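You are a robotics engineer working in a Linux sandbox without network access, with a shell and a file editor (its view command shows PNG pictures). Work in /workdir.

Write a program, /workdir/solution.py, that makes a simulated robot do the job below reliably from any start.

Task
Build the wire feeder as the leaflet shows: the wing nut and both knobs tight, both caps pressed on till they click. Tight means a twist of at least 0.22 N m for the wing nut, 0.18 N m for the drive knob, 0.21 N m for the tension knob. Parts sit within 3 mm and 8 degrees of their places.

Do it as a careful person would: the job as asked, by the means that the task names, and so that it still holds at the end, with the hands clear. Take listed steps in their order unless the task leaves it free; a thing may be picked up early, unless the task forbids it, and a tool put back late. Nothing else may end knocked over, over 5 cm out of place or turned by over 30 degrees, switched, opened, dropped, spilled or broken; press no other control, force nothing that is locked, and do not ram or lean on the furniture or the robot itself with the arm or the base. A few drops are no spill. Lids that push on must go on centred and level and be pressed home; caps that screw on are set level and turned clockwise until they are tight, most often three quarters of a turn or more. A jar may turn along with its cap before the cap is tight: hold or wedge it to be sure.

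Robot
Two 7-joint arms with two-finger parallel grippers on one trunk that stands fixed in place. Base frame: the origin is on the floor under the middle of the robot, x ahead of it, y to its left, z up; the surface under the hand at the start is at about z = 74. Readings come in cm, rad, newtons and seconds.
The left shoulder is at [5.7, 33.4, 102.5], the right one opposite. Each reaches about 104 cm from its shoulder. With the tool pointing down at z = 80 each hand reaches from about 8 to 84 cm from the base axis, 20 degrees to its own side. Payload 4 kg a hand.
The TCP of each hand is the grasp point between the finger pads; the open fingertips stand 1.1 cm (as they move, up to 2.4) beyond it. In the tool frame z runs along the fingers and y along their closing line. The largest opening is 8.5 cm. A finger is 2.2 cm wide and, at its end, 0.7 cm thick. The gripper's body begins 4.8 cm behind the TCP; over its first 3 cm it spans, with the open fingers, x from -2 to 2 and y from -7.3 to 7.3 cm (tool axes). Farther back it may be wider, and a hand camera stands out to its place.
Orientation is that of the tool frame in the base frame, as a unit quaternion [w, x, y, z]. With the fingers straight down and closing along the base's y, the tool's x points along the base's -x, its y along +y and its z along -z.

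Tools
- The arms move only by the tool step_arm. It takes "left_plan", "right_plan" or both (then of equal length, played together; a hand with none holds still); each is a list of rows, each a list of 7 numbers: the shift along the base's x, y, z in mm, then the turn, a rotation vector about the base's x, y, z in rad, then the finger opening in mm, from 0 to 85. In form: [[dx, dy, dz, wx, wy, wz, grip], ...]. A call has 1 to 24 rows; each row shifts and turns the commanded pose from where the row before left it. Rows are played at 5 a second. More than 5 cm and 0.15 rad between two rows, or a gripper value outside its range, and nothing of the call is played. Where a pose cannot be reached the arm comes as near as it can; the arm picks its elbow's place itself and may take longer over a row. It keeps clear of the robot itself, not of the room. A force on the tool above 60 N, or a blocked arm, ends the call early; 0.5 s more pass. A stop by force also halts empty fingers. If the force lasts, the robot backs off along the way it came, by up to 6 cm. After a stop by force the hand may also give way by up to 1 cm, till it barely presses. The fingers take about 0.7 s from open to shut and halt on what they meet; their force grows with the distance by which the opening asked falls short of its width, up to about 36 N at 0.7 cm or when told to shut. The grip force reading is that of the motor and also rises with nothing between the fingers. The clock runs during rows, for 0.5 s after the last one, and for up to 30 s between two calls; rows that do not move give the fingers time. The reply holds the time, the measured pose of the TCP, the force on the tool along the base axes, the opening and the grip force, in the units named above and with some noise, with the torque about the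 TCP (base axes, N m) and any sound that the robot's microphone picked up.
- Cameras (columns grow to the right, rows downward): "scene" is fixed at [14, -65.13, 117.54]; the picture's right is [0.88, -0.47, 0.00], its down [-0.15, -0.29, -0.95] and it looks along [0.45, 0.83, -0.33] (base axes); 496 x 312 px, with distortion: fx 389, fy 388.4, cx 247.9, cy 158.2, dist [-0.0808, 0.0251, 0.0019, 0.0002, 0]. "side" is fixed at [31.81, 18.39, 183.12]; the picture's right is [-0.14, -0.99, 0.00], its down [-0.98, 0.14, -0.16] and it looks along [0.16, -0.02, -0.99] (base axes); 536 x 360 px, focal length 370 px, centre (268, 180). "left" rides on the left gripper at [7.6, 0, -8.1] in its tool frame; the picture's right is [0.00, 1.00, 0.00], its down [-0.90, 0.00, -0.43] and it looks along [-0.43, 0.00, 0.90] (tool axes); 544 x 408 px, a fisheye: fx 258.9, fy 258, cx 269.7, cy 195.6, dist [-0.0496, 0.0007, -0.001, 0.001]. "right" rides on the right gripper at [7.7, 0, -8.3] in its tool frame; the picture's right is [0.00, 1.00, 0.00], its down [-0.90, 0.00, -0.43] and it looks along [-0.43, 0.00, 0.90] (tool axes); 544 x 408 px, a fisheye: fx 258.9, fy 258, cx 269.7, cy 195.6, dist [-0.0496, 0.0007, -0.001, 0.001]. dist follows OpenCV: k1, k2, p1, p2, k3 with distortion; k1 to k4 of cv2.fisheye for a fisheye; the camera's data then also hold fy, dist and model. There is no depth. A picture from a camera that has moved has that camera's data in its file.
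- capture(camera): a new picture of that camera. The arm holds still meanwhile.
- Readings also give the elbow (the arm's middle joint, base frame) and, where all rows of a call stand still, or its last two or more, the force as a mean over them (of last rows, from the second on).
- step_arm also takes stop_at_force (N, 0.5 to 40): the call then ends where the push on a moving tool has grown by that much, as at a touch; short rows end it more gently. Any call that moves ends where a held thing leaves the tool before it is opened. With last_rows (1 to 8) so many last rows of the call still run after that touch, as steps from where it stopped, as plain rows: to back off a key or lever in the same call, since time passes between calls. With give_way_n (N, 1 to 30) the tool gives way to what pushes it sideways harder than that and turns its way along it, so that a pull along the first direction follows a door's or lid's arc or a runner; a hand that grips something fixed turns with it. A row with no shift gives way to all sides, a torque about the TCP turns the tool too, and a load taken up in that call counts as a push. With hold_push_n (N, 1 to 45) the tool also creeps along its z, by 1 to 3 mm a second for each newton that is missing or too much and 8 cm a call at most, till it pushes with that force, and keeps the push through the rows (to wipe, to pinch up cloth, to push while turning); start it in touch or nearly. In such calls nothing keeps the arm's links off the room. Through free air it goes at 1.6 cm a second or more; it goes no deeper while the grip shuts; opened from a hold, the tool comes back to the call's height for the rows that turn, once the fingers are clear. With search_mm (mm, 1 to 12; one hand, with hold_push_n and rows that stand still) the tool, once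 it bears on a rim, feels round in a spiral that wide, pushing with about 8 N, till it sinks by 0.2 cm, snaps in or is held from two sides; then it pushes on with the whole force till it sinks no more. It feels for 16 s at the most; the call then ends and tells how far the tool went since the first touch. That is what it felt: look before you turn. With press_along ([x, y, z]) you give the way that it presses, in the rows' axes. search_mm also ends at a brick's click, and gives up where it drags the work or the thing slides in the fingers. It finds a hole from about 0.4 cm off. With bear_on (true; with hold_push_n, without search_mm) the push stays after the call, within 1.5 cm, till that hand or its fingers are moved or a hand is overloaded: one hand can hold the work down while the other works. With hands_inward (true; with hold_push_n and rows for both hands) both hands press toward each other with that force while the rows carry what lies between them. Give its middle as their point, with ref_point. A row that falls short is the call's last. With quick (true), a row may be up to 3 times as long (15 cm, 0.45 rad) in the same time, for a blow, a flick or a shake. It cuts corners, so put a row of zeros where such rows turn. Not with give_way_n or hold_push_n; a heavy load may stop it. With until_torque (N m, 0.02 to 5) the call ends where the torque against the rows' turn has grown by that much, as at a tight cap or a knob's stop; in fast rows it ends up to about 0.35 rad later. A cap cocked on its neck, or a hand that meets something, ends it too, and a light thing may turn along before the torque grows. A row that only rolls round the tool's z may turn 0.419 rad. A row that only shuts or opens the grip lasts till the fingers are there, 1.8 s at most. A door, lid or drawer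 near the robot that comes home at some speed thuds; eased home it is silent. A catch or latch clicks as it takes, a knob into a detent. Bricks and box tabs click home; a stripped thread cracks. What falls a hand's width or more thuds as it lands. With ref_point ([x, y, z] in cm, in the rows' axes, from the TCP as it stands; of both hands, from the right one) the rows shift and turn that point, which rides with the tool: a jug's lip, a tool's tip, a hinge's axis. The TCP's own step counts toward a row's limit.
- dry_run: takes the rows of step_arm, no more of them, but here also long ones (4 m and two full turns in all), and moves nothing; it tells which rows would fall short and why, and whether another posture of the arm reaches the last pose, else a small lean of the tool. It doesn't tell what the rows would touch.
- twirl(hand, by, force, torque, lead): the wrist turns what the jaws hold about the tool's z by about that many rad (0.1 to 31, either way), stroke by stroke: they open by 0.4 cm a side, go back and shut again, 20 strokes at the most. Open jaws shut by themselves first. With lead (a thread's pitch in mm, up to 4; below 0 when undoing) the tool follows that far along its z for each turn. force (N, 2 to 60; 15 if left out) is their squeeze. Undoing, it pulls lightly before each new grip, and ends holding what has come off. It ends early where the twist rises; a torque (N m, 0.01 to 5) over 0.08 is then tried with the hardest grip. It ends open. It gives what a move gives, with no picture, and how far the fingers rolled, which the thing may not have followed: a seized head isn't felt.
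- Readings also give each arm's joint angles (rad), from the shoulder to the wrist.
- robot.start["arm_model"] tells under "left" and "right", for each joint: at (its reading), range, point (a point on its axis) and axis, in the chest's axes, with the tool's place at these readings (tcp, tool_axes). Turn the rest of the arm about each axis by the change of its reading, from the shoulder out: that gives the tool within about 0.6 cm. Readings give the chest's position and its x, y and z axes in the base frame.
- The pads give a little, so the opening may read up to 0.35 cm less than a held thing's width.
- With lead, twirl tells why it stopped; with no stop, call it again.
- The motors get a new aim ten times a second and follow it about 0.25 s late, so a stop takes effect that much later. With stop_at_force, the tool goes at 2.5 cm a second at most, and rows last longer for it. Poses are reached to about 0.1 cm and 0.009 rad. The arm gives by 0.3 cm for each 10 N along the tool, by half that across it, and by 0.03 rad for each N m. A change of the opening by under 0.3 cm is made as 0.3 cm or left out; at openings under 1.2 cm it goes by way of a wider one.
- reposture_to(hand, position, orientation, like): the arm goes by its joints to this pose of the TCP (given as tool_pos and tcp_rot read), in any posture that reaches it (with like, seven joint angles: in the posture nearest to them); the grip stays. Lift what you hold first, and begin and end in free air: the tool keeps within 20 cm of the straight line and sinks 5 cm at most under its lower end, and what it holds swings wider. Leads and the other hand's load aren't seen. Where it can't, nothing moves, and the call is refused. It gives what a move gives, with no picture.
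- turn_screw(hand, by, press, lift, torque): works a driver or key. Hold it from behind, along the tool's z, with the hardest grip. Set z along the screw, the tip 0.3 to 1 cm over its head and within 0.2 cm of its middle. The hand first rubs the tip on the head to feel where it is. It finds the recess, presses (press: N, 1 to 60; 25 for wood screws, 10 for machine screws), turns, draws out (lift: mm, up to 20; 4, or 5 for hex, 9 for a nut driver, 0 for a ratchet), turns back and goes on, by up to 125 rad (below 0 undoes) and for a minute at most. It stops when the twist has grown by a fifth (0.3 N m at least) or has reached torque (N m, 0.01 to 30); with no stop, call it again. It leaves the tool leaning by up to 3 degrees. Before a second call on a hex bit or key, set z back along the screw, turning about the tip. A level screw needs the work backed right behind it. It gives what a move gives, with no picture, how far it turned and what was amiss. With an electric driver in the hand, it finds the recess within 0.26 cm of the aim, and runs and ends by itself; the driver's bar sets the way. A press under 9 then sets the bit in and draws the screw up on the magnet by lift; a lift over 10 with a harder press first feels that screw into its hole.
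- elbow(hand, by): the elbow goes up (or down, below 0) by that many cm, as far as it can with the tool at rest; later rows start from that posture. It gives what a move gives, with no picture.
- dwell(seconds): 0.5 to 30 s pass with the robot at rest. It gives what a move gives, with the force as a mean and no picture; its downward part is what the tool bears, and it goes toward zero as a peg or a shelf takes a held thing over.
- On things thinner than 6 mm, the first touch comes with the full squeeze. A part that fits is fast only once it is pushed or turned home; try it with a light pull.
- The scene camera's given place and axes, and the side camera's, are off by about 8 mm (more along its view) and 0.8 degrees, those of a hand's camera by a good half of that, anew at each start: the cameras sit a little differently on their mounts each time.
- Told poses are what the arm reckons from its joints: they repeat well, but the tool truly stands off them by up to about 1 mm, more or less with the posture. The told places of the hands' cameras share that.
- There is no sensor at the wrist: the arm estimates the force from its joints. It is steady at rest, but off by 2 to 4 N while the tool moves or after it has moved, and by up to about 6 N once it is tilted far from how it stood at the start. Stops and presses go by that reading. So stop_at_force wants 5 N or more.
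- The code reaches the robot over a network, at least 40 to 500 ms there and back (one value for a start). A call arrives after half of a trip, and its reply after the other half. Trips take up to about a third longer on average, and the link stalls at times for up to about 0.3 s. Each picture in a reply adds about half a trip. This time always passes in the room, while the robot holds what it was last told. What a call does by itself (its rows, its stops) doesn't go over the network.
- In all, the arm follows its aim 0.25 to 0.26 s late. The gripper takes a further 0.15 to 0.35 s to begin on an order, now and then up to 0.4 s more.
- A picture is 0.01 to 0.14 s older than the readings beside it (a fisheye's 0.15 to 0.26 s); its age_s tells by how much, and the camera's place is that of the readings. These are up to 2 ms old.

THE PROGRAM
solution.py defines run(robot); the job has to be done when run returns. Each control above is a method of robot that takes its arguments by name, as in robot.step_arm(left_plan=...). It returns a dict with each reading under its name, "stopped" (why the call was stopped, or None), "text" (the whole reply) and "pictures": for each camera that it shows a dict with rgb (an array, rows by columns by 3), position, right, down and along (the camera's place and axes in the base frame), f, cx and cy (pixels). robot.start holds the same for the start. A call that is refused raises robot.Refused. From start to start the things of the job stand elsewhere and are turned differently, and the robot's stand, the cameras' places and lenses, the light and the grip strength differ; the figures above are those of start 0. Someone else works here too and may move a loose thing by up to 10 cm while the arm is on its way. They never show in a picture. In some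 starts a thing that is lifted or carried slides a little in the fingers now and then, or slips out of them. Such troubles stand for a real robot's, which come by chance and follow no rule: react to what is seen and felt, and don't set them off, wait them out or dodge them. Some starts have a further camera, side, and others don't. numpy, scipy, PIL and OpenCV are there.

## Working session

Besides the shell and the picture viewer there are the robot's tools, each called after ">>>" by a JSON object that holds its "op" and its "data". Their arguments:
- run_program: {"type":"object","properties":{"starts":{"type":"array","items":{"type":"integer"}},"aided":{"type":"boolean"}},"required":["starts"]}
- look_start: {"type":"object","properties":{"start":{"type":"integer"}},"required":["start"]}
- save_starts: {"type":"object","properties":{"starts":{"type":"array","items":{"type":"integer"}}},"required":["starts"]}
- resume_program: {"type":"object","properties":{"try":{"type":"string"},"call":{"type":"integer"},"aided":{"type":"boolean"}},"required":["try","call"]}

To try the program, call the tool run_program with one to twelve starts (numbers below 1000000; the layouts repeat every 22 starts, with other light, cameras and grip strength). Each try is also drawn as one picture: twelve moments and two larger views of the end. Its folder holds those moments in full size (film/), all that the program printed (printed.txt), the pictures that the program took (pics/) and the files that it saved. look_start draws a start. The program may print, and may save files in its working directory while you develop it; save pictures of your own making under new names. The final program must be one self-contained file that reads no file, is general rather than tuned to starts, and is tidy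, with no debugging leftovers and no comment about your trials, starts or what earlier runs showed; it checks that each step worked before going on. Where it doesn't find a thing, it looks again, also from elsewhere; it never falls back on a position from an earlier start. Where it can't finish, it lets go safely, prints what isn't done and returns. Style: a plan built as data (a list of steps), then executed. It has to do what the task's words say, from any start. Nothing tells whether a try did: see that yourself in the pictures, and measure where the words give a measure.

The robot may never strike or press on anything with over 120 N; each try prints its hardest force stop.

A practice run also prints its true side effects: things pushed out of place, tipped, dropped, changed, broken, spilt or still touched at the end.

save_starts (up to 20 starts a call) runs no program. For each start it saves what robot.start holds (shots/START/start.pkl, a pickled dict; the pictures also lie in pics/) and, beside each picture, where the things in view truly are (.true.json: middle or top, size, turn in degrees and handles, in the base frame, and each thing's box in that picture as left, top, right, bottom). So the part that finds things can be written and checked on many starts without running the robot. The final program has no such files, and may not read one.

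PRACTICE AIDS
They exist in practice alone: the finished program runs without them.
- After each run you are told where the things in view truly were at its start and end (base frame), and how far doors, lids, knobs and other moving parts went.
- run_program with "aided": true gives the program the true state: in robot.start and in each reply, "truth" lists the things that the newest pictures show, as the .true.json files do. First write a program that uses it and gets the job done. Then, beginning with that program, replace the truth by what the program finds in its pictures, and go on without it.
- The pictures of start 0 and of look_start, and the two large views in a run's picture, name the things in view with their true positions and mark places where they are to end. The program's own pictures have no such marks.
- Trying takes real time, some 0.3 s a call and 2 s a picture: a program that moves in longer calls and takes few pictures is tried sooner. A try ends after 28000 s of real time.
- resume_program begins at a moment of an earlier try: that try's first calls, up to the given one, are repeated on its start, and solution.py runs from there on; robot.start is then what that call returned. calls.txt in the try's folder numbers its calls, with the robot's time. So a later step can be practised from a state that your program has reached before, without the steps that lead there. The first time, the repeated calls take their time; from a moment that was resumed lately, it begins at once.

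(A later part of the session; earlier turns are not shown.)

```bash
cd /workdir; cat src/a_head.py src/b_shapes.py src/c_vision.py
```

```text
"""Builds the wire feeder of the leaflet from the loose parts on the table.

Lengths are in cm, forces in N, torques in N m and angles in degrees. A pose is a 4 x 4 matrix.
"""
from collections import Counter
from dataclasses import dataclass, replace
from functools import cached_property, lru_cache
from itertools import groupby, islice, product

import cv2
import numpy as np
from scipy.ndimage import gaussian_filter1d, maximum_filter1d
from scipy.optimize import least_squares, linear_sum_assignment
from scipy.spatial import ConvexHull
from scipy.spatial.transform import Rotation

TABLE = 74.0          # height of the table top
PLATE = 4.8           # height of the feeder's top plate over the table


class Trouble(Exception):
    """A step did not work out as it should."""


# ---------------------------------------------------------------- poses

def shift(x=0.0, y=0.0, z=0.0):
    pose = np.eye(4)
    pose[:3, 3] = x, y, z
    return pose


def turn(x=0.0, y=0.0, z=0.0):
    """A turn by this rotation vector."""
    pose = np.eye(4)
    pose[:3, :3] = cv2.Rodrigues(np.radians([x, y, z]))[0]
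    return pose


def inverse(pose):
    return np.linalg.inv(pose)


def carried(pose, points):
    return np.asarray(points) @ pose[:3, :3].T + pose[:3, 3]


def heading(pose):
    """The turn about the vertical of a pose whose y axis is level."""
    return np.degrees(np.arctan2(-pose[0, 1], pose[1, 1]))


def tilt_of(pose):
    return np.degrees(np.arccos(np.clip(pose[2, 2], -1, 1)))


def tilted_alike(pose, other):
    """Whether a thing is tilted the same way and as high up at both poses."""
    return length(pose[2] - other[2]) < 0.25


def wrapped(angle, period=360):
    return (angle + period / 2) % period - period / 2


def length(vector):
    return np.linalg.norm(vector, axis=-1)


def unit(vector):
    return vector / (length(vector)[..., None] + 1e-12)


# ---------------------------------------------------------------- shapes

def ring(radius, z, x=0.0, y=0.0):
    angle = np.radians(np.arange(0, 360, 12))
    return np.c_[x + radius * np.cos(angle), y + radius * np.sin(angle), np.full(len(angle), z)]


def turned(*profile, at=(0.0, 0.0)):
    """Corners of a solid of revolution; the profile lists (radius, height)."""
    return np.vstack([ring(radius, z, *at) for radius, z in profile])


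def cylinder(radius, bottom, top, at=(0.0, 0.0)):
    return turned((radius, bottom), (radius, top), at=at)


def prism(outline, bottom, top):
    return np.array([(x, y, z) for z in (bottom, top) for x, y in outline], float)


def box(xs, ys, zs):
    return prism([(x, y) for x in xs for y in ys], *zs)


def square(side, z):
    return np.array([(-1, -1, 0), (1, -1, 0), (1, 1, 0), (-1, 1, 0)]) * side / 2 + (0, 0, z)


class Shape:
    """Convex solids, each given by its corners, with loops (rims of holes) drawn on their faces.

    A loop runs anticlockwise when seen from outside.
    """

    def __init__(self, solids, loops=(), spacing=0.15):
        self.solids, self.loops, self.spacing = solids, loops, spacing
        self.corners = np.vstack(solids)
        self.middle = (self.corners.min(0) + self.corners.max(0)) / 2
        self.size = np.sort(np.ptp(self.corners, axis=0))[::-1]
        self.hulls = [ConvexHull(solid) for solid in solids]
        self.planes = [np.unique(hull.equations.round(6), axis=0) for hull in self.hulls]

    def contains(self, points):
        return np.any([(points @ p[:, :3].T + p[:, 3]).max(1) < -0.01 for p in self.planes], axis=0)

    def hides(self, points, eye, margin=-0.02):
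        """Which points lie behind this shape, grown by the margin, as seen from the eye."""
        hidden = np.zeros(len(points), bool)
        for planes in self.planes:
            outside = points @ planes[:, :3].T + planes[:, 3] - margin
            rate = (eye - points) @ planes[:, :3].T + 1e-12
            crossing = -outside / rate
            enter = np.where(rate < 0, crossing, 0).max(1).clip(0)
            hidden |= enter < np.where(rate > 0, crossing, 1).min(1).clip(None, 1)
        return hidden

    def along_lines(self, lines):
        samples = []
        for a, b, *normals in lines:
            count = max(1, round(length(b - a) / self.spacing))
            samples += [(a + (b - a) * (i + 0.5) / count, unit(b - a), *normals) for i in range(count)]
        return np.array(samples).reshape(-1, 4, 3)

    @cached_property
    def wires(self):
        """For each solid: points along its edges, with their directions and the normals of the two faces."""
        wires = []
        for hull in self.hulls:
            normals = hull.equations[:, :3]
            wires.append(self.along_lines([(*hull.points[np.delete(hull.simplices[i], k)], normals[i], normals[j])
                                           for i, others in enumerate(hull.neighbors) for k, j in enumerate(others)
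                                           if i < j and normals[i] @ normals[j] < 0.9999]))
        return wires

    @cached_property
    def skins(self):
        """For each solid: its corners and points along its edges."""
        return [np.vstack([solid, wire[:, 0]]) if len(solid) < 30 else solid
                for solid, wire in zip(self.solids, self.wires)]

    @cached_property
    def edges(self):
        """The wires that lie on the outside and the loops, with marks for sharp edges and for loops."""
        lines = []
        for loop in self.loops:
            normal = unit(np.cross(loop[1] - loop[0], loop[2] - loop[1]))
            lines += [(a, b, normal, normal) for a, b in zip(loop, np.roll(loop, 1, 0))]
        point, along, first, second = np.vstack([*self.wires, self.along_lines(lines)]).transpose(1, 0, 2)
        step, cosine = 0.05 * (first - second), (first * second).sum(1)
        flush = (self.contains(point + step) | self.contains(point - step)) & (cosine < 0.5)
        flush &= ~self.contains(point + 0.05 * (first + second))
        keep = ~flush & ~self.contains(point)
        return point[keep], along[keep], first[keep], second[keep], cosine[keep] < 0.75, cosine[keep] > 0.9999

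    def outline(self, eye):
        """Points and directions of the edges that show from the eye, and which of them belong to loops."""
        point, along, first, second, sharp, looped = self.edges
        sight = eye - point
        facing = (sight * first).sum(1) > 0, (sight * second).sum(1) > 0
        shown = np.flatnonzero(np.where(sharp | looped, facing[0] | facing[1], facing[0] != facing[1]))
        shown = shown[~self.hides(point[shown], eye)]
        return point[shown], along[shown], looped[shown]


ANY_WAY, ALONG_Y, ALONG_X = tuple(range(0, 360, 15)), (0, 180), (90, 270)     # yaws of the tool over a hold


@dataclass(frozen=True)
class Hold:
    """A place where the fingers may take a part."""
    width: float          # between the fingers
    tip: float            # height of the fingertips over what the part rests on
    yaws: tuple = ANY_WAY
    at: tuple = (0, 0)
    asides: tuple = (0,)  # how far the part may sit from the middle of the pads
    steep: float = 60     # the hand's pitch at which the pads' lower corners have come right under the place


@dataclass(eq=False)
class Part:
    """A part in its own frame: z runs up its bore from the face that it rests on."""
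    name: str
    shape: Shape
    tint: tuple           # its colour: logarithms of red over green and of blue over green
    holds: list           # it is fitted by the first; the others serve to move it on the table
    period: int           # it looks the same after this turn about z; 0 if it is round
    tumbles: tuple        # the other ways in which it can lie: its tilt, and its roll about its own z
    side_tint: tuple = None     # its colour as it lies on its side, if that is another one

    def resting(self, attitude):
        """The part, turned like this and set on a surface at height 0."""
        return shift(z=-self.foot(attitude)) @ attitude

    def tipped(self, tilt, roll):
        """The part at rest with its top tipped toward -x."""
        return self.resting(turn(y=-tilt) @ turn(z=roll))

    @cached_property
    def attitudes(self):
        """The ways in which it can lie on a level surface; upright comes first."""
        return [self.tipped(*tumble) for tumble in ((0, 0), *self.tumbles)]

    @cached_property
    def leanings(self):
        """The ways in which it can lean or lie on other things."""
        tilts = range(30, max(tilt for tilt, _ in self.tumbles), 30)
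        leans = [(tilt, roll) for roll in range(0, self.period or 1, 90) for tilt in tilts
                 if all(length(np.subtract(tumble, (tilt, roll))) > 12 for tumble in self.tumbles)]
        return [self.tipped(*lean) for lean in leans] + [shift(z=height) for height in (0.8, 1.6, 2.4)]

    def attitude_near(self, pose):
        return max(self.attitudes, key=lambda attitude: attitude[2, :3] @ pose[2, :3])

    def attitude_of(self, pose):
        """How the part lies at this pose, whatever its place and heading."""
        x, y = pose[:2, 2]
        yaw = heading(pose) if np.hypot(x, y) < 0.1 else np.degrees(np.arctan2(-y, -x))
        return self.resting(turn(z=-yaw) @ shift(*-pose[:3, 3]) @ pose)

    def foot(self, pose):
        return carried(pose, self.shape.corners)[:, 2].min()

    def middle(self, pose):
        return carried(pose, self.shape.middle)


def washer_shape(radius, height, bore, *more):
    loops = [ring(r, height) for r in (bore, *more)] + [ring(r, 0)[::-1] for r in (bore, *more)]
    return Shape([cylinder(radius, 0, height)], loops)


def knob_shape(stem, head, neck, height, bore):
    return Shape([cylinder(stem, 0, neck), cylinder(head, neck, height)], [ring(bore, height), ring(bore, 0)[::-1]])


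def cap_shape(radius, height, bore):
    dome = turned((radius, 0), (radius, height - 0.35), (0.85 * radius, height - 0.17), (0.5 * radius, height - 0.04),
                  (0.1, height))
    return Shape([dome], [ring(bore, 0)[::-1]])


def guide_shape(*spout):
    """A block with a round spout; its profile lists (radius, x)."""
    tube = carried(shift(z=1.6) @ turn(y=90), turned(*spout))
    return Shape([box((-1.1, 1.1), (-0.8, 0.8), (0, 2.6)), tube], [square(0.85, 0)[::-1]])


def wing_nut_shape():
    wing = prism([(0.7, 0.1), (0.8, 0.1), (1.8, 1.05), (1.8, 1.8), (1.6, 2.0), (1.3, 2.0), (0.7, 1.1)], -0.15, 0.15)
    wings = [carried(turn(z=angle) @ turn(x=90), wing) for angle in (90, -90)]
    return Shape([cylinder(0.8, 0, 1.1), *wings], [ring(0.43, 1.1), ring(0.43, 0)[::-1]], 0.1)


def arm_shape():
    """The origin lies in the hole for the stud; the hole for the pivot pin lies along -x."""
    bar = prism([(-9.8, -0.8), (-9.5, -1.1), (0.8, -1.1), (1.1, -0.8), (1.1, 0.8), (0.8, 1.1), (-9.5, 1.1),
                 (-9.8, 0.8)], 0, 1)
    tab = prism([(-6.7, -1.1), (-5.5, -3.8), (-4.9, -4.3), (-4.1, -4.3), (-3.5, -3.8), (-2.3, -1.1)], 0, 1)
    return Shape([bar, tab, cylinder(0.5, 1, 3, at=(-4.5, -3.3))], [ring(0.44, 1), ring(0.44, 1, x=-8.7)], 0.25)


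def spool_shape():
    solids = [cylinder(5, 0, 0.4), cylinder(4.4, 0.4, 4), cylinder(5, 4, 4.4), cylinder(1.7, 4.4, 5.8)]
    return Shape(solids, [ring(4.2, 4.4), ring(2.2, 4.4), ring(0.85, 5.8)], 0.4)


def roll_shape():
    return Shape([turned((1.48, 0), (1.48, 1.1), (1.42, 1.2))], [square(0.85, 1.2), square(0.85, 0)[::-1]], 0.1)


ON_EDGE = ((90, 0),)
CAP_TUMBLES = ((90, 0), (180, 0))
KNOB_TUMBLES = ((69, 0), (90, 0), (180, 0))
GUIDE_TUMBLES = ((90, 90), (90, -90), (180, 0))
NUT_TUMBLES = ((90, 0), (90, 19), (90, -19), (123, 0), (180, 0))

DISC = Part('brake disc', washer_shape(2.2, 1.0, 0.85), (0.34, -0.33), [Hold(4.4, 0.15)], 0, ON_EDGE)
SPOOL = Part('spool', spool_shape(), (0.04, -0.04), [Hold(3.4, 4.65)], 0, ON_EDGE, (0.3, -0.35))
WASHER = Part('spool washer', washer_shape(1.8, 1.0, 0.48), (-0.57, -0.43), [Hold(3.6, 0.15)], 0, ON_EDGE)
SPRING = Part('brake spring', washer_shape(0.86, 2.0, 0.67), (0.05, -0.08), [Hold(1.75, 0.5)], 0, ON_EDGE)
WING_NUT = Part('wing nut', wing_nut_shape(), (0.03, -0.06), [Hold(1.6, 0.3, ALONG_X)], 180, NUT_TUMBLES)
INLET = Part('inlet guide', guide_shape((0.3, -1.1), (0.75, -2.5)), (0.02, -0.07),
             [Hold(1.6, 1.0, ALONG_Y), Hold(3.6, 0.6, ALONG_X, (-0.7, 0))], 360, (*GUIDE_TUMBLES, (90, 180)))
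OUTLET = Part('outlet guide', guide_shape((0.5, 1.1), (0.5, 2.1), (0.25, 2.9)), (0.2, -0.7),
              [Hold(1.6, 1.0, ALONG_Y), Hold(4.0, 0.6, ALONG_X, (0.9, 0))], 360, (*GUIDE_TUMBLES, (90, 0)))
SPACER = Part('shaft spacer', washer_shape(1.1, 1.0, 0.66), (-0.19, 0.34), [Hold(2.2, 0.15)], 0, ON_EDGE)
ROLL = Part('drive roll', roll_shape(), (0.0, 0.0), [Hold(3.0, 0.15)], 90, ON_EDGE)
DRIVE_KNOB = Part('drive knob', knob_shape(0.72, 1.3, 1.4, 2.8, 0.37), (0.04, -0.07), [Hold(2.6, 1.3)], 0,
                  KNOB_TUMBLES, (0.18, -0.35))
ARM = Part('pressure arm', arm_shape(), (0.21, -1.0),
           [Hold(2.2, 0.15, ALONG_Y, (-0.5, 0)), Hold(2.2, 0.15, ALONG_Y, (-8.3, 0)),
            Hold(1.0, 1.3, at=(-4.5, -3.3))], 360, ((90, 90), (153, 90)))
ROLLER = Part('pressure roller', washer_shape(1.45, 1.2, 0.57, 1.19), (0.38, -0.1),
              [Hold(2.9, 0.15, asides=(0.7, -0.7))], 0, ON_EDGE)
PIVOT_CAP = Part('pivot cap', cap_shape(1.0, 1.55, 0.4), (-0.05, 0.05), [Hold(2.0, 0.15)], 0, CAP_TUMBLES)
ROLLER_CAP = Part('roller cap', cap_shape(0.85, 1.4, 0.5), (-0.74, 0.0), [Hold(1.7, 0.15)], 0, CAP_TUMBLES)
TENSION_KNOB = Part('tension knob', knob_shape(0.85, 1.6, 1.55, 3.0, 0.45), (0.9, -0.09), [Hold(3.2, 1.4)], 0,
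                    KNOB_TUMBLES, (0.65, -0.4))
PARTS = (DISC, SPOOL, WASHER, SPRING, WING_NUT, INLET, OUTLET, SPACER, ROLL, DRIVE_KNOB, ARM, ROLLER, PIVOT_CAP,
         ROLLER_CAP, TENSION_KNOB)

# The feeder's frame: the origin is in the middle of its top plate, and the wire runs along x.
SPINDLE, INLET_PEG, OUTLET_PEG = (-7.5, 0), (2.8, 0), (11.2, 0)
SHAFT, PIVOT_PIN, ROLLER_PIN, STUD = (7.0, -1.55), (2.8, 4.85), (7.0, 1.55), (11.5, 4.85)
TOP_PLATE = Shape([box((-13.78, 13.78), (-6.97, 6.97), (-0.01, 0))], spacing=0.7)
PINS = Shape([cylinder(0.77, 0, 6.7, SPINDLE), cylinder(0.39, 6.7, 11.2, SPINDLE), cylinder(0.6, 0, 1, SHAFT),
              cylinder(0.4, 1, 3.3, SHAFT), cylinder(0.4, 0, 1.9, PIVOT_PIN), cylinder(0.38, 0, 2.4, STUD),
              box((2.4, 3.2), (-0.4, 0.4), (0, 0.85)), box((10.8, 11.6), (-0.4, 0.4), (0, 0.85))], spacing=0.3)
HOUSING = Shape([box((-14, 14), (-7.2, 7.2), (-PLATE, -0.1))], spacing=1.0)


def fingertip(opening):
    """How far the fingertips stand beyond the TCP; they swing on links as they open."""
    return np.sqrt(5.71 ** 2 - (opening / 2 - 0.55) ** 2) - 3.25


@lru_cache(maxsize=None)
def finger_shape(opening):
    """Both fingers with their links, in the tool frame."""
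    inner, tip = opening / 2, fingertip(opening)
    pad = np.vstack([box((-1.1, 1.1), (inner, inner + 0.75), (tip - 1, tip)),
                     box((-1.1, 1.1), (inner, inner + 1.4), (tip - 3.8, tip - 1))])
    link = np.vstack([box((-1.4, 1.4), (inner, inner + 2.3), (tip - 4.6, tip - 3.8)),
< truncated lines 337-432 >
        tones[smooth.min(2) > 245, :2] = 0
        glaring = (smooth[..., 0] > 245) & (smooth[..., 2] < 238) & (tones[..., 1] < -0.08)
        tones[glaring, 0] = tones[glaring, 0].clip(WOOD_TINT[0])
        glaring &= smooth[..., 1] > 245
        tones[glaring, 1] = tones[glaring, 1].clip(None, WOOD_TINT[1])
        return tones

    @cached_property
    def things(self):
        """1 where the picture shows something other than bare table."""
        differs = length((self.tones[..., :2] - WOOD_TINT) / (0.09, 0.14)) > 1
        return cv2.morphologyEx(differs.astype(np.uint8), cv2.MORPH_OPEN, np.ones((2, 2)))

    @cached_property
    def slopes(self):
        smooth = cv2.GaussianBlur(np.log(self.rgb.astype(np.float32) + 30), (0, 0), 0.7)
        red, green, blue = smooth.transpose(2, 0, 1)
        mixed = np.dstack([smooth.mean(2), 1.5 * (red - green), 1.5 * (blue - green)])
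        return [cv2.Sobel(mixed, cv2.CV_32F, *order, scale=1 / 8) for order in ((1, 0), (0, 1))]

    @cached_property
    def light(self):
        return (self.rgb.astype(np.float32) / 255) ** 2.2

    def pixels_and_normals(self, pose, point, along):
        pixel = self.project(carried(pose, point))
        return pixel, unit(self.project(carried(pose, point + 0.01 * along)) - pixel)[:, ::-1] * (1, -1)

    def edges_of(self, shape, pose, others=()):
        """The shape's edge points that show, with their pixels, their normals in the picture and their loop marks."""
        point, along, looped = shape.outline(carried(inverse(pose), self.eye))
        pixel, normal = self.pixels_and_normals(pose, point, along)
        point, shown = carried(pose, point), self.in_frame(pixel)
        for other, place in [(finger_shape(round(self.opening, 1)), self.tool), (PALM, self.tool), *others]:
            back = inverse(place)
            shown &= ~other.hides(carried(back, point), carried(back, self.eye), 0.1)
        return point[shown], pixel[shown], normal[shown], looped[shown]

    def edge_strength(self, pixel, normal, offsets=np.zeros((1, 2))):
        """How clearly, from 0 to 1, each of these edge points shows in the picture at each offset."""
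        dx, dy = (self.sample(slope, pixel + offsets[:, None]) for slope in self.slopes)
        nx, ny = normal[:, :1], normal[:, 1:]
        across = (length(dx * nx + dy * ny) - length(dy * nx - dx * ny)).clip(0)
        return across / (across + 0.035)

    def clarity(self, shape, pose, others=()):
        """From 0 to 1: how clearly the picture shows those of the shape's edges that are in view."""
        _, pixel, normal, _ = self.edges_of(shape, pose, others)
        return self.edge_strength(pixel, normal).sum() / max(len(pixel), 10) if len(pixel) else 0.0

    def nearest_edges(self, pixel, normal, reach):
        """Where the picture's edges cross these normals, and which ones were found."""
        steps = np.arange(-reach - 1.5, reach + 1.51, 0.25)
        line = pixel[:, None] + normal[:, None] * steps[:, None]
        tangent = normal[:, None, ::-1] * (1, -1)
        profile = sum(self.sample(self.light, line + side * tangent) for side in (-0.7, 0, 0.7)) / 3
        slope = length(gaussian_filter1d(profile, 2.5, axis=1, order=1)) * 4
        left, middle, right = slope[:, 5:-7], slope[:, 6:-6], slope[:, 7:-5]
        peaks = (middle >= left) & (middle > right)
        best = (peaks * middle / (1 + (steps[6:-6] / reach) ** 2)).argmax(1)
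        left, middle, right, found = (a[np.arange(len(pixel)), best] for a in (left, middle, right, peaks))
        offset = steps[6:-6][best] + 0.125 * ((left - right) / (left - 2 * middle + right - 1e-9)).clip(-1, 1)
        return pixel + normal * offset[:, None], found & (middle > 0.03 * profile.mean((1, 2)) + 0.002)

    def fit(self, shape, pose, freedoms, others=(), reaches=(3, 2, 1.5, 1.5), stiffness=0.3):
        """Moves the shape by these freedoms till its edges lie on the picture's."""
        basis = np.eye(6)[list(freedoms)] * (1, 1, 1, 20, 20, 20)
        start, total = pose, np.zeros(len(basis))
        pivot = carried(pose, shape.middle)
        for reach in reaches:
            point, pixel, normal, _ = self.edges_of(shape, pose, others)
            if len(point) < 8:
                break
            target, found = self.nearest_edges(pixel, normal, reach)
            error = ((target - pixel) * normal).sum(1)
            moved = [self.project(carried(nudged(np.eye(4), 0.01 * row, pivot), point)) for row in basis]
            rates = np.transpose([((m - pixel) * normal).sum(1) / 0.01 for m in moved])
            step = np.zeros(len(basis))
            for _ in range(6):
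                weight = found / (1 + ((error - rates @ step) / (0.3 * reach)) ** 2)
                step = np.linalg.solve(rates.T * weight @ rates + stiffness * np.eye(len(basis)),
                                       rates.T * weight @ error - stiffness * total)
            total += step
            pose = nudged(start, total @ basis, pivot)
        return pose

    def silhouette(self, shape, pose):
        mask = np.zeros(self.rgb.shape[:2], np.uint8)
        for skin in shape.skins:
            hull = cv2.convexHull((self.project(carried(pose, skin)) * 16).astype(np.int32))
            cv2.fillConvexPoly(mask, hull, 1, shift=4)
        return mask

    def likeness(self, part, pose, others=()):
        """From 0 to 1: how well the part's edges and colour agree with the picture."""
        _, pixel, normal, looped = self.edges_of(part.shape, pose, others)
        inside = self.silhouette(part.shape, pose)
        for other, place in [(finger_shape(round(self.opening, 1)), self.tool), *others]:
            inside &= 1 - self.silhouette(other, place)
        inside = cv2.erode(inside, np.ones((3, 3))) > 0
        if len(pixel) < 8 or inside.sum() < 8:
            return 0.0
        strength = self.edge_strength(pixel, normal)[0]
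        clarity = np.sqrt(strength.mean() * strength[looped if looped.sum() > 8 else slice(None)].mean())
        return clarity * tint_match(part, self.tones[inside][:, :2].mean(0), pose[2, 2] < 0.9)

    def stands_out(self, part, pose):
        """From 0 to 1: how well the part fills a patch of something foreign that has bare ground round it."""
        inside = self.silhouette(part.shape, pose) > 0
        if not inside.any():
            return 0.0
        gap = depth_in(~inside)
        around = (gap > 1.5) & (gap < 2.5 + 0.4 * self.scale(pose[:3, 3]))
        filled, crowded = (self.foreign[area].sum() / max((~self.covered[area]).sum(), 0.5 * area.sum(), 1)
                           for area in (inside, around))
        return np.sqrt(filled) * (1 - crowded)

    def search(self, shape, poses, radius, others=(), keep=3):
        """Slides the shape over the picture from each pose; gives the likeliest poses."""
        results = []
        for pose in poses:
            _, pixel, normal, _ = self.edges_of(shape, pose, others)
            if len(pixel) < 8:
                continue
            middle = carried(pose, shape.middle)
            reach = radius * self.scale(middle)
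            steps = np.linspace(-reach, reach, 2 * min(13, int(reach / 1.2) + 1) + 1)
            offsets = np.dstack(np.meshgrid(steps, steps)).reshape(-1, 2)
            every = len(pixel) // 60 + 1
            strength = self.edge_strength(pixel[::every], normal[::every], offsets).mean(1)
            moved = self.back_project(self.project(middle) + offsets[strength.argmax()], middle[2])
            results.append((strength.max(), shift(*moved - middle) @ pose))
        return [pose for _, pose in sorted(results, key=lambda result: -result[0])[:keep]]

    def covered_by(self, bodies):
        """Where these bodies or the fingers are, or nearly."""
        masks = [self.silhouette(*body) for body in [(finger_shape(round(self.opening, 1)), self.tool), *bodies]]
        return cv2.dilate(np.max(masks, axis=0), np.ones((7, 7))) > 0

    def among(self, feeder, bodies):
        """Tells the view where the feeder and the known bodies are. Whatever else shows on the table or on the
        top plate is foreign."""
        self.bodies = [(HOUSING, feeder), *bodies]
        self.plate = cv2.erode(self.silhouette(TOP_PLATE, feeder), np.ones((5, 5))) > 0
        self.covered = self.covered_by(bodies) | self.covered_by(self.bodies[:1]) & ~self.plate
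        self.foreign = (self.things > 0) & ~self.covered
        free = self.plate & ~self.covered
        if free.any():
            tones = self.tones - np.median(self.tones[free], axis=0)
            marked = (length(tones[..., :2]) > 0.1) | (abs(tones[..., 2]) > 0.35)
            marked |= np.hypot(*map(length, self.slopes)) > 0.03
            self.foreign[free] = without_holes(marked & self.plate, 4 * self.scale(feeder[:3, 3]) ** 2)[free]
        return self

    def shows(self, point):
        """Whether the point is in the picture and not behind a known body."""
        return self.in_frame(self.project(point), FINGER_ROW) and not any(
            shape.hides(*carried(inverse(place), [[point], [self.eye]]), 0.3)[0] for shape, place in self.bodies)

    def screens(self, part, pose, radius=0.0):
        """The known bodies that may hide some of the part, if it is within the radius of this pose."""
        sight, reach = np.array([part.middle(pose), self.eye]), part.shape.size[0] / 2 + radius
        taller = [(shape, place, carried(inverse(place), sight)) for shape, place in self.bodies
                  if carried(place, shape.corners)[:, 2].max() > part.foot(pose) + 0.3]
        return [(shape, place) for shape, place, (middle, eye) in taller if shape.hides(middle[None], eye, reach)[0]]

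    def score(self, part, pose):
        return self.likeness(part, pose, self.screens(part, pose)) * self.stands_out(part, pose)

    def match(self, part, spot, attitude, radius):
        """The best score and pose for the part lying near the spot in this attitude, turned any way."""
        period = part.period if abs(attitude[2, 2]) > 0.99 else 360
        level = shift(z=ground_under(spot)) @ attitude
        spot = self.back_project(self.project(spot), part.middle(level)[2])
        poses = [turn(z=yaw) @ level for yaw in np.arange(0, period or 1, min(15, 80 / part.shape.size[0]))]
        poses = [shift(*spot - part.middle(pose)) @ pose for pose in poses]
        others = self.screens(part, poses[0], radius)
        fits = [self.fit(part.shape, pose, SLIDE + SPIN if period else SLIDE, others)
                for pose in self.search(part.shape, poses, radius, others)]
        return best_of((self.score(part, pose), pose) for pose in fits)

    def patches(self):
        return (without_holes(self.foreign, 120) & ~self.covered).astype(np.uint8)

    def sighting(self, pixel, inside):
        """The view, and the place, area and tint of the patch that it shows at this pixel."""
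        spot = self.back_project(np.array(pixel, float), TABLE + 1 + PLATE * self.plate[int(pixel[1]), int(pixel[0])])
        return self, spot, inside.sum() / self.scale(spot) ** 2, self.tones[inside & self.foreign][:, :2].mean(0)

    def blobs(self):
        """A sighting of each patch that has bare ground all round it."""
        count, labels, stats, middles = cv2.connectedComponentsWithStats(self.patches())
        for label in range(1, count):
            if 30 < stats[label, cv2.CC_STAT_AREA] < 20000 and self.foreign[labels == label].any():
                if self.in_frame(np.argwhere(labels == label)[:, ::-1], 300).all():
                    yield self.sighting(middles[label], labels == label)

    def bulges(self):
        """A sighting of each bulge of a patch: that is how a part shows that touches something else."""
        depth = cv2.GaussianBlur(depth_in(self.patches()), (0, 0), 1)
        for row, column in np.argwhere((depth == cv2.dilate(depth, np.ones((9, 9)))) & (depth > 3)).tolist():
            inside = cv2.circle(np.zeros_like(self.things), (column, row), int(depth[row, column] + 1), 1, -1) > 0
            if self.in_frame(np.array([column, row]), 300) and self.foreign[inside].any():
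                yield self.sighting((column, row), inside)


def depth_in(mask):
    """For each pixel: how far it lies within the mask."""
    return cv2.distanceTransform(mask.astype(np.uint8), cv2.DIST_L2, 5)


def without_holes(mask, area):
    """The mask with its cracks closed and its holes up to this area filled."""
    closed = cv2.morphologyEx(mask.astype(np.uint8), cv2.MORPH_CLOSE, np.ones((3, 3)))
    _, labels, stats, _ = cv2.connectedComponentsWithStats(1 - closed, connectivity=4)
    return (closed > 0) | (stats[labels, cv2.CC_STAT_AREA] < area)


def ground_under(point):
    return TABLE + PLATE * (point[2] > TABLE + PLATE + 0.3)


def best_of(results):
    return max(results, key=lambda result: result[0], default=(0.0, None))


def tint_match(part, tint, tipped):
    """From 0 to 1: whether this tint may be the part's, which glare can pale."""
    own = np.array([part.tint, tipped and part.side_tint or part.tint])
    strength = np.clip(own @ tint / (length(own) ** 2 + 1e-6), 0.55, 1.25)
    return np.exp(-(length(tint - strength[:, None] * own) / (0.2 + 0.1 * length(own))) ** 4).max()


def calibrate(views, feeder):
    """Finds how the camera sits on its mount, and the feeder's pose, from the top plate and the finger pads."""
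    values = np.zeros(10)
    spread = np.array([0.3, 0.3, 0.4, 0.3, 0.3, 0.3, 1, 1, 0.02, 2])

    def placed(values):
        return feeder @ shift(*values[6:9]) @ turn(z=values[9])

    def errors(values):
        pose, misses = placed(values), []
        for view, on_plate, point, target, normal in matches:
            pixel = view.mounted(values[:6]).project(carried(pose if on_plate else view.tool, point))
            misses.append(((pixel - target) * normal).sum(1))
        misses = np.concatenate(misses) / (0.3 * reach)
        return np.r_[np.sign(misses) * np.sqrt(np.log1p(misses ** 2)), values / spread]

    for stage, reach in enumerate((14, 8, 4, 3, 2, 1.5)):
        matches, pose = [], placed(values)
        for view in views:
            view.mounted(values[:6])
            point, pixel, normal, _ = view.edges_of(TOP_PLATE, pose, [(PINS, pose)])
            seen = [(True, carried(inverse(pose), point), pixel, normal, reach)]
            if stage > 2:
                point, along = pad_edges(view.opening)
                seen.append((False, point, *view.pixels_and_normals(view.tool, point, along), 1.5 * reach))
            for on_plate, point, pixel, normal, within in seen:
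                if len(point):
                    target, found = view.nearest_edges(pixel, normal, within)
                    matches.append((view, on_plate, point[found], target[found], normal[found]))
        values = least_squares(errors, values, x_scale=spread, ftol=1e-4).x
    return values[:6], placed(values), np.median(np.abs(errors(values)))
```

```bash
cd /workdir; cat src/d_bench.py src/e_hand.py
```

```text
# ---------------------------------------------------------------- the bench

CELL = 0.3            # of the map of the table
SURE = 0.3            # the least score at which a part counts as seen


def settled(part, pose):
    """The pose at which the part comes to rest on the table, as it tips about its lowest corner."""
    attitude = part.attitude_near(pose)
    level = turn(z=heading(pose @ inverse(attitude))) @ attitude
    corner = part.shape.corners[carried(pose, part.shape.corners)[:, 2].argmin()]
    return shift(*(carried(pose, corner) - carried(level, corner))[:2], TABLE) @ level


def seated(step, view, feeder, others=()):
    """The best score and pose for the step's part on its pin."""
    poses = [feeder @ step.pose @ shift(z=z) @ turn(z=yaw) for z in np.arange(-0.1, step.loose + 0.35, 0.15)
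             for yaw in (range(0, 180, 6) if step.part is WING_NUT else (0,))]
    return best_of((view.likeness(step.part, pose, others), pose) for pose in poses)


class Bench:
    """What is known of the table: the feeder, the loose and the fitted parts, and where it is bare."""

    def __init__(self):
        x, y = np.meshgrid(np.arange(12, 110, CELL), np.arange(-70, 70, CELL), indexing='ij')
        self.cells = np.dstack([x, y, np.full_like(x, TABLE)])
        self.bare, self.once_bare = np.zeros((2, *x.shape), bool)
        self.gap = np.zeros(x.shape, np.float32)     # distance to what is neither bare nor known; below 0 within it
        self.front = 0.0                             # x of the table's near edge
        self.feeder = None
        self.loose, self.fitted = {}, {}
        self.met = set()                             # the parts that have been on the map
        self.doubts = Counter()                      # 1 for a part that may have tumbled, 2 if it may be anywhere
        self.misses = []                             # parts, and poses at which they could not be had

    def attitudes(self, part):
        """The ways in which the part may lie, each with a weight. The wing nut is the one that comes lying down."""
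        level = part.attitudes if self.doubts[part] or part is WING_NUT else part.attitudes[:1]
        leaning = part.leanings if self.doubts[part] > 1 else []
        return [(1.0, attitude) for attitude in level] + [(0.8, attitude) for attitude in leaning]

    def trust(self, part, pose):
        """Less than 1 if the part could not be had at this place before, and still less if it was to lie like this."""
        near = [other for missed, other in self.misses if missed is part and length((other - pose)[:2, 3]) < 2.5]
        return np.prod([0.65 if other[2, :3] @ pose[2, :3] > 0.9 else 0.85 for other in near])

    def cell_of(self, points):
        """Column and row in the map."""
        cell = (points[..., 1::-1] - self.cells[0, 0, 1::-1]) / CELL
        return cell.round().astype(np.int32).clip(0, np.array(self.bare.shape[::-1], np.int32) - 1)

    def taken(self, part, point):
        """Whether something else stood at this point while the part was elsewhere."""
        column, row = self.cell_of(point)
        return part in self.met and self.doubts[part] < 5 and not self.once_bare[row, column]

    def assembly(self, without=()):
        """Shapes and poses of the pins and of the fitted parts but those named."""
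        fitted = [(part.shape, self.feeder @ seat) for part, seat in self.fitted.items() if part not in without]
        return [(PINS, self.feeder), *fitted]

    def bodies(self, without=()):
        """Shapes and poses of the housing, the pins and all parts but those named."""
        loose = [(part.shape, pose) for part, pose in self.loose.items() if part not in without]
        return [] if self.feeder is None else [(HOUSING, self.feeder), *self.assembly(without), *loose]

    def explain(self, view, without=()):
        return view.among(self.feeder, self.bodies(without)[1:])

    def feeder_in(self, view, others=()):
        """The feeder's pose as this view shows it; it creeps a little as it is worked on."""
        others = [*self.assembly(), *others]
        pose = view.fit(TOP_PLATE, self.feeder, SLIDE + SPIN, others, reaches=(6, 3, 2, 1.5), stiffness=100)
        if view.clarity(TOP_PLATE, pose, others) < 0.45:
            raise Trouble('the feeder is not where it was')
        change = np.r_[(pose - self.feeder)[:3, 3], 0, 0, wrapped(heading(pose) - heading(self.feeder))]
        self.feeder = nudged(self.feeder, change / 2, self.feeder[:3, 3])
        return pose

    def find_feeder(self, views):
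        """The rough pose of the top plate, which may be off by half a turn; None if it does not show."""
        votes = np.zeros(self.bare.shape)
        for view in views:
            pixel = view.project(self.cells + (0, 0, PLATE))
            tones = view.sample(view.tones, pixel)
            pale = (length(tones[..., :2]) < 0.17) & (tones[..., 2] > -0.25)
            votes += view.in_frame(pixel, FINGER_ROW) * np.where(pale, 1, -1)
        plate = cv2.morphologyEx((votes > 0).astype(np.uint8), cv2.MORPH_OPEN, np.ones((7, 7)))
        found = []
        for contour in cv2.findContours(plate, cv2.RETR_EXTERNAL, cv2.CHAIN_APPROX_SIMPLE)[0]:
            corners = cv2.boxPoints(cv2.minAreaRect(contour))[:, ::-1] * CELL + self.cells[0, 0, :2]
            short, long = sorted(np.diff(corners[:3], axis=0), key=length)
            pose = shift(*corners.mean(0), TABLE + PLATE) @ turn(z=np.degrees(np.arctan2(long[1], long[0])))
            found.append((4 - length([length(long), length(short)] - TOP_PLATE.size[:2]), pose))
        margin, pose = best_of(found)
        return pose if margin > 0 else None

    def follow_feeder(self, views):
        """Finds the feeder again, wherever it has been pushed."""
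        rough, found = self.find_feeder(views), []
        if rough is not None and abs(wrapped(heading(rough) - heading(self.feeder))) > 90:
            rough = rough @ turn(z=180)
        for pose in [self.feeder] if rough is None else [self.feeder, shift(z=(self.feeder - rough)[2, 3]) @ rough]:
            for view in 2 * views:
                pose = view.fit(TOP_PLATE, pose, SLIDE + SPIN, self.assembly(), reaches=(6, 3, 2), stiffness=3000)
            found.append((sum(view.clarity(TOP_PLATE, pose) for view in views), pose))
        self.feeder = best_of(found)[1]

    def check_pin(self, step, views, least):
        """Notes the step's part as fitted if the nearest views show it on its pin with this score."""
        seat = self.feeder @ step.pose
        views = [view for view in views if view.in_frame(view.project(seat[:3, 3]), FINGER_ROW)]
        nearest = sorted(views, key=lambda view: length(view.eye - seat[:3, 3]))[:5]
        score = np.median([seated(step, view, self.feeder)[0] for view in nearest] or 0)
        if score * self.trust(step.part, seat) > least:
            self.loose.pop(step.part, None)
            self.fitted.setdefault(step.part, step.pose)

    def map(self, views, centre=None, radius=16):
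        """Notes where these views show bare table and where something unknown."""
        area = np.ones_like(self.bare) if centre is None else length(self.cells[..., :2] - centre[:2]) < radius
        cells = self.cells[area]
        seen, bare = np.zeros((2, len(cells)), bool)
        for view in views:
            known = view.covered_by(self.bodies())
            pixel = view.project(cells)
            valid = view.in_frame(pixel, FINGER_ROW)
            column, row = pixel[valid].round().astype(int).T
            seen[valid] |= ~known[row, column]
            bare[valid] |= view.things[row, column] == 0
        self.bare[area] = bare | (self.bare[area] & ~seen)
        covered = np.zeros(self.bare.shape, np.uint8)
        for shape, pose in self.bodies():
            for solid in shape.solids:
                cv2.fillConvexPoly(covered, cv2.convexHull(self.cell_of(carried(pose, solid))), 1)
        self.bare |= cv2.dilate(covered, np.ones((5, 5))) > 0
        first = cv2.morphologyEx(self.bare.astype(np.uint8), cv2.MORPH_OPEN, np.ones((9, 9))).argmax(0)
        self.front = self.cells[int(np.median(first)), 0, 0]
        floor = np.arange(len(self.bare))[:, None] < np.minimum(first, np.median(first) + 10)
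        other = cv2.morphologyEx((~self.bare & ~floor).astype(np.uint8), cv2.MORPH_OPEN, np.ones((3, 3)))
        self.gap = CELL * (depth_in(1 - other) - depth_in(other))
        self.once_bare |= (self.gap > 1.2) & ~floor
        self.met |= set(self.loose)

    def sight(self, views):
        """Finds the loose parts anew in these views: first those that stand free and upright, then the rest."""
        self.loose = {}
        for doubt, kinds in ((0, [View.blobs]), (np.inf, [View.blobs, View.bulges])):
            parts = [part for part in PARTS if self.doubts[part] <= doubt and part not in self.fitted | self.loose]
            if parts:
                sightings = [found for view in map(self.explain, views) for kind in kinds for found in kind(view)]
                self.loose |= self.tell_apart(parts, sightings, views)

    def tell_apart(self, parts, sightings, views):
        """Gives the poses of those of the parts that are among the sightings."""
        patches = []
        for sighting in sorted(sightings, key=lambda sighting: -sighting[0].scale(sighting[1])):
            near = [patch for patch in patches if length(patch[0][1] - sighting[1]) < 1.2 + 0.3 * np.sqrt(patch[0][2])]
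            if near:
                near[0].append(sighting)
            else:
                patches.append([sighting])
        results = [[self.recognise(part, patch, views) for patch in patches] for part in parts]
        scores = np.array([[score for score, _ in row] for row in results])
        return {parts[i]: results[i][j][1] for i, j in zip(*linear_sum_assignment(-scores)) if scores[i, j]}

    def recognise(self, part, patch, views):
        """The best score and pose for the part as the thing that these sightings show."""
        doubt, spot = self.doubts[part], patch[0][1]
        areas = np.array([0.08 if doubt > 1 else 0.2, 2]) * part.shape.size[:2].prod()
        alike = {view: spot for view, spot, area, tint in patch[::-1]
                 if areas[0] < area < areas[1] and tint_match(part, tint, doubt > 0) > 0.15}
        if not alike or ground_under(spot) > TABLE and not doubt or self.taken(part, spot):
            return 0.0, None
        first, *others = [*reversed(alike), *sorted(views, key=lambda view: length(view.eye - spot))]
        others = [view for view in dict.fromkeys(others) if view is not first and (view in alike or view.shows(spot))]
        results = [(weight, *self.agreed(part, attitude, first, alike[first], others[:3]))
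                   for weight, attitude in self.attitudes(part)]
        return best_of((weight * score * self.trust(part, pose), pose) for weight, score, pose in results
                       if weight * score > 0.8 * SURE and not self.taken(part, part.middle(pose)))

    @staticmethod
    def agreed(part, attitude, view, spot, others):
        """Score and pose of the part in this attitude from one view, checked in the others."""
        score, pose = view.match(part, spot, attitude, 0.8 + 0.15 * part.shape.size[0])
        if score < 0.5 * SURE or not others:
            return 0.8 * score, pose
        scores = []
        for other in others:
            again = other.fit(part.shape, pose, SLIDE, other.screens(part, pose), reaches=(4, 2, 1.5))
            scores.append(other.score(part, again) / (1 + (length(again[:3, 3] - pose[:3, 3]) / 0.5) ** 2))
        return (score + np.mean(scores)) / 2, pose

    def columns(self, without):
        """Each known solid as an upright column: its middle, radius, side planes and top."""
        for shape, pose in self.bodies(without):
            for solid in shape.solids:
                points = carried(pose, solid)
                outline, top = points[:, :2], points[:, 2].max()
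                yield outline.mean(0), length(outline - outline.mean(0)).max(), ConvexHull(outline).equations, top


class Room:
    """A snapshot of the bench that tells how near points come to the things on it."""

    def __init__(self, bench, without=()):
        self.bench, self.columns = bench, list(bench.columns(without))

    def neighbours(self, points, within):
        """For each thing: the points' level distances from it and their heights over it."""
        cell = self.bench.cell_of(points)
        gap = self.bench.gap[cell[:, 1], cell[:, 0]]
        yield gap, points[:, 2] - TABLE - np.clip(3.5 - 2.2 * gap, 3.5, 15)      # the wider, the taller it may be
        low, high = points[:, :2].min(0) - within, points[:, :2].max(0) + within
        for middle, radius, sides, top in self.columns:
            if (middle + radius > low).all() and (middle - radius < high).all():
                near = points[length(points[:, :2] - middle) < radius + within]
                yield (near[:, :2] @ sides[:, :2].T + sides[:, 2]).max(1), near[:, 2] - top

    def clearance(self, points, enough):
        """The least level distance to anything that is as high as the points."""
        if points[:, 2].min() < TABLE:
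            return -1.0
        return min(distance[height < 0.1].min(initial=enough) for distance, height in self.neighbours(points, enough))

    def lift(self, points, margin):
        """How far the points have to rise to pass over everything with this margin."""
        heights = [height[distance < margin] for distance, height in self.neighbours(points, margin)]
        return margin - np.concatenate([*heights, points[:, 2] - TABLE]).min()



# ---------------------------------------------------------------- the hands
#
# A stance is the TCP's x, y and z, the tool's yaw, and its pitch: the lean of the fingers toward that yaw.

WRIST = 31.0                  # from the TCP back to the wrist
FOLDED, REACH = 27.0, 73.0    # the least and the greatest distance from the shoulder to the wrist
MID_YAW = 140                 # of the left hand, with its wrist in the middle of its range
TURNING_RANGE = 60.0          # the hand changes its yaw no farther than this from the shoulder
CRUISE = 4.0                  # the least height over the table at which anything travels
MARGIN = 2.5                  # kept from all things on the way
POSTURE = (-0.5, 0.1, -0.3, 1.9, 0.0, 1.2, 2.7)     # the usual joint angles of a parked arm, in rad


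def tool_pose(stance):
    return shift(*stance[:3]) @ turn(z=stance[3]) @ turn(y=180 - stance[4])


def stance_of(pose, near):
    """The stance for this pose of the tool, with the yaw that is nearest to the given one."""
    yaw = near + wrapped(heading(pose) - near)
    forward = pose[0, 2] * np.cos(np.radians(yaw)) + pose[1, 2] * np.sin(np.radians(yaw))
    return np.array([*pose[:3, 3], yaw, np.degrees(np.arctan2(forward, -pose[2, 2]))])


def raised(stance, height):
    return stance + (0, 0, height, 0, 0)


def between(stances, step, angle):
    """The way through these stances in steps no longer than this, without the first stance."""
    way = []
    for start, end in zip(stances, stances[1:]):
        count = int(max(length((end - start)[:3]) / step, length((end - start)[3:]) / angle)) + 1
        way += list(np.linspace(start, end, count + 1)[1:])
    return way


class Hand:
    """One arm with its gripper and camera."""

    def __init__(self, robot, side):
        self.robot, self.side, self.sign = robot, side, 1 if side == 'left' else -1
        self.shoulder = np.array([6, 33 * self.sign, 102.5])
        self.mount = np.zeros(6)
        self.load = None            # the part in the fingers, and its pose in the tool frame
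        self.clicked = False
        self.note(robot.start)
        self.aim = self.pose        # the pose that the arm has been told to take
        self.opening = min(self.width, 8.5)

    def note(self, reply):
        """Takes in the readings of a reply; gives the reason why the call was stopped, if it was."""
        w, x, y, z = reply[f'{self.side}_tcp_rot']
        self.pose = shift(*reply[f'{self.side}_tool_pos'])
        self.pose[:3, :3] = Rotation.from_quat([x, y, z, w]).as_matrix()
        self.joints = reply[f'{self.side}_joint angles']
        self.stance = stance_of(self.pose, self.sign * 62 * (2.6 - self.joints[6]))
        self.width, self.twist = reply[f'{self.side}_width'], reply[f'{self.side}_wrist_torque'][2]
        sounds = reply['text'].partition('heard: ')[2].split('\n')[0]
        self.clicked = (self.clicked or 'snap' in sounds or 'click' in sounds) and 'pop' not in sounds
        return reply['stopped']

    def look(self):
        picture = self.robot.capture(camera=self.side)['pictures'][self.side]
        return View(picture, self.pose, self.width, self.mount)

    def stance_for(self, pose):
        return stance_of(pose, MID_YAW * self.sign)

    def stretch(self, stance):
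        """From the shoulder to the wrist."""
        yaw, pitch = np.radians(stance[3:])
        fingers = np.array([np.sin(pitch) * np.cos(yaw), np.sin(pitch) * np.sin(yaw), -np.cos(pitch)])
        return stance[:3] - WRIST * fingers - self.shoulder

    def effort(self, stance, reserve=0.0):
        """How awkward the stance is; infinite if it is out of reach."""
        out = self.stretch(raised(stance, 4))
        stretch = length(out) / (REACH - 0.3 - reserve)
        folded = (FOLDED + reserve) / length(out[:2])
        wound = abs(stance[3] * self.sign - MID_YAW) / (145 - 5 * reserve)
        if max(stretch, folded, wound) > 1 or not -75 < stance[4] < 40.1:
            return np.inf
        return 2 * stretch ** 12 + folded ** 12 + wound ** 4 + abs(stance[4]) / 12

    def contorted(self):
        """Whether the shoulder or the wrist is in its mirrored posture, in which it soon runs into a joint's end."""
        return abs(self.joints[0]) > 1.8 or self.joints[5] < 0

    def reposture(self, stance):
        """Goes to the stance by the joints, into the usual posture; the tool swings wide on the way."""
        x, y, z, w = Rotation.from_matrix(tool_pose(stance)[:3, :3]).as_quat().tolist()
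        self.note(self.robot.reposture_to(hand=self.side, position=stance[:3].tolist(), orientation=[w, x, y, z],
                                          like=list(POSTURE)))
        self.aim = self.pose

    def reachable(self, stance):
        """The stance, drawn toward the shoulder as far as it is out of reach."""
        out = self.stretch(stance)
        excess = length(out[:2]) - np.sqrt(REACH ** 2 - out[2] ** 2)
        return stance - (*unit(out[:2]) * max(excess, 0), 0, 0, 0)

    def rows(self, way):
        poses = [self.aim, *(tool_pose(self.reachable(stance)) for stance in way)]
        return [[*map(float, 10 * (end - start)[:3, 3]),
                 *map(float, Rotation.from_matrix(end[:3, :3] @ start[:3, :3].T).as_rotvec()), 10.0 * self.opening]
                for start, end in zip(poses, poses[1:])]

    def play(self, rows, **options):
        for first in range(0, len(rows), 24):
            batch = rows[first:first + 24]
            stopped = self.note(self.robot.step_arm(**{f'{self.side}_plan': batch}, **options))
            for row in batch:
                self.aim = nudged(self.aim, np.r_[np.divide(row[:3], 10), np.degrees(row[3:6])], self.aim[:3, 3])
            if stopped or 'hold_push_n' in options:
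                self.aim = self.pose
            if self.load and (self.width < 0.5 or 'left the tool' in (stopped or '')):
                (part, _), self.load = self.load, None
                raise Trouble(f'the {part.name} slipped out of the fingers')
            if stopped:
                return stopped

    def off_aim(self):
        """The shift and the turn from the pose that the arm was told to take to the one that it has."""
        twist = Rotation.from_matrix(self.pose[:3, :3] @ self.aim[:3, :3].T)
        return np.r_[(self.pose - self.aim)[:3, 3], twist.as_rotvec(degrees=True)]

    def rows_to(self, stances, step, angle):
        return self.rows(between([stance_of(self.aim, self.stance[3]), *stances], step, angle))

    def move(self, *stances, step=3.5):
        """Goes through these stances in free air, and waits till the arm is there."""
        stopped = self.play(self.rows_to(stances, step, 7.5))
        for wait in range(6):
            miss = self.off_aim()
            if stopped:
                break
            if length(miss[:3]) < 0.2 + 0.08 * wait and length(miss[3:]) < 1 + 0.3 * wait:
                self.aim = nudged(self.aim, (0.7 if wait else 0.3) * miss, self.aim[:3, 3])
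                return
            if wait == 2 and length(miss[:3]) < 4:      # a push has left the arm's own aim elsewhere
                self.aim = self.pose
                stopped = self.play(self.rows_to(stances[-1:], 1, 7.5))
            else:
                stopped = self.play(self.still(3))
        self.aim = self.pose
        raise Trouble(f'the {self.side} hand did not get to its place')

    def still(self, count=1):
        return [[0.0] * 6 + [10.0 * self.opening]] * count

    def settle(self, stance):
        """Goes to the stance as closely as the arm can."""
        for _ in range(3):
            self.move(stance, step=1.5)
            if length((self.stance - stance)[:3]) < 0.1 and abs(self.stance[3] - stance[3]) < 0.4:
                break

    def lower(self, stance, force, step=0.4):
        """Goes to the stance, but no farther than to a touch; gives the height that is left."""
        self.play(self.rows_to([stance], step, 3), stop_at_force=force)
        return self.stance[2] - stance[2]

    def push(self, force, rows=4, **options):
        down = {'press_along': [0, 0, -1]} if abs(self.stance[4]) > 3 else {}
        return self.play(self.still(rows), hold_push_n=force, **down, **options)

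    def feel(self, step):
        """Feels round with the held part for its pin; tells whether it sank."""
        sank = self.push(8, rows=2, search_mm=4)
        if not sank:        # the arm is left straining sideways till a touch stops it
            self.lower(raised(self.stance, -1), force=5, step=step)
        return bool(sank)

    def grip(self, opening):
        self.opening = float(np.clip(opening, 0, 8.5))
        self.play(self.still())

    def roll(self, stance_at, yaw, step, **options):
        """Turns to this yaw through the stances that the function gives; tells whether it was stopped."""
        start = stance_of(self.aim, self.stance[3])[3]
        yaws = np.linspace(start, yaw, int(abs(yaw - start) / step) + 2)
        return bool(self.play(self.rows(map(stance_at, yaws)), **options))

    def creep(self, stance_at, yaw, step, limit):
        """Turns clockwise toward this yaw with a pause after each step; tells whether the twist rose to the limit."""
        for goal in np.linspace(self.stance[3], yaw, int((self.stance[3] - yaw) / step) + 2)[1:]:
            if self.roll(stance_at, goal, 7.5) or self.twist > limit:
                return True
        return False

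    def pulled_in(self, stance):
        out = stance[:2] - self.shoulder[:2]
        return np.array([*self.shoulder[:2] + out * min(1, TURNING_RANGE / length(out)), stance[2], stance[3], 0])

    def route(self, start, goal):
        """The stances to pass, but for their heights."""
        if length((goal - start)[:2]) < 6 and length((goal - start)[3:]) < 25:
            return [start, goal]
        return [start, self.pulled_in(start), self.pulled_in(goal), goal]

    def can_visit(self, *stances):
        """Whether the arm can go to these stances, one after the other."""
        way = [self.stance]
        for goal in stances:
            start = way[-1]
            way += [np.array([*s[:2], max(s[2], TABLE + 16), *s[3:]]) for s in self.route(start, goal)[1:-1]] + [goal]
        text = self.robot.dry_run(**{f'{self.side}_plan': self.rows(between(way, 100, 100))[:24]})['text']
        return 'fall short' not in text

    def travel(self, goal, room):
        """Goes to the goal over all that is in the way; a part is carried as low as that allows."""
        way = np.array([self.stance, *between(self.route(self.stance, goal), 2, 7)])
        points = hand_points(round(max(self.opening, self.width), 1))
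        if self.load:
            points = np.vstack([points, carried(self.load[1], self.load[0].shape.corners)])
        safe = []
        for stance in way:
            placed = carried(tool_pose(stance), points)
            safe.append(stance[2] + max(room.lift(placed, MARGIN), TABLE + CRUISE - placed[:, 2].min()))
        safe = maximum_filter1d(safe, 5)
        arch = np.minimum(np.maximum.accumulate(safe), np.maximum.accumulate(safe[::-1])[::-1])
        way[:, 2] = arch if self.load else np.maximum(arch, np.linspace(way[0, 2], goal[2], len(way)))
        if way[0, 2] > self.stance[2] + 0.5:
            self.move(way[0], step=2)
        self.move(*way[1:], step=2.5 if self.load else 4)
        if abs(way[-1, 2] - goal[2]) > 0.1:
            self.move(goal, step=2)
```

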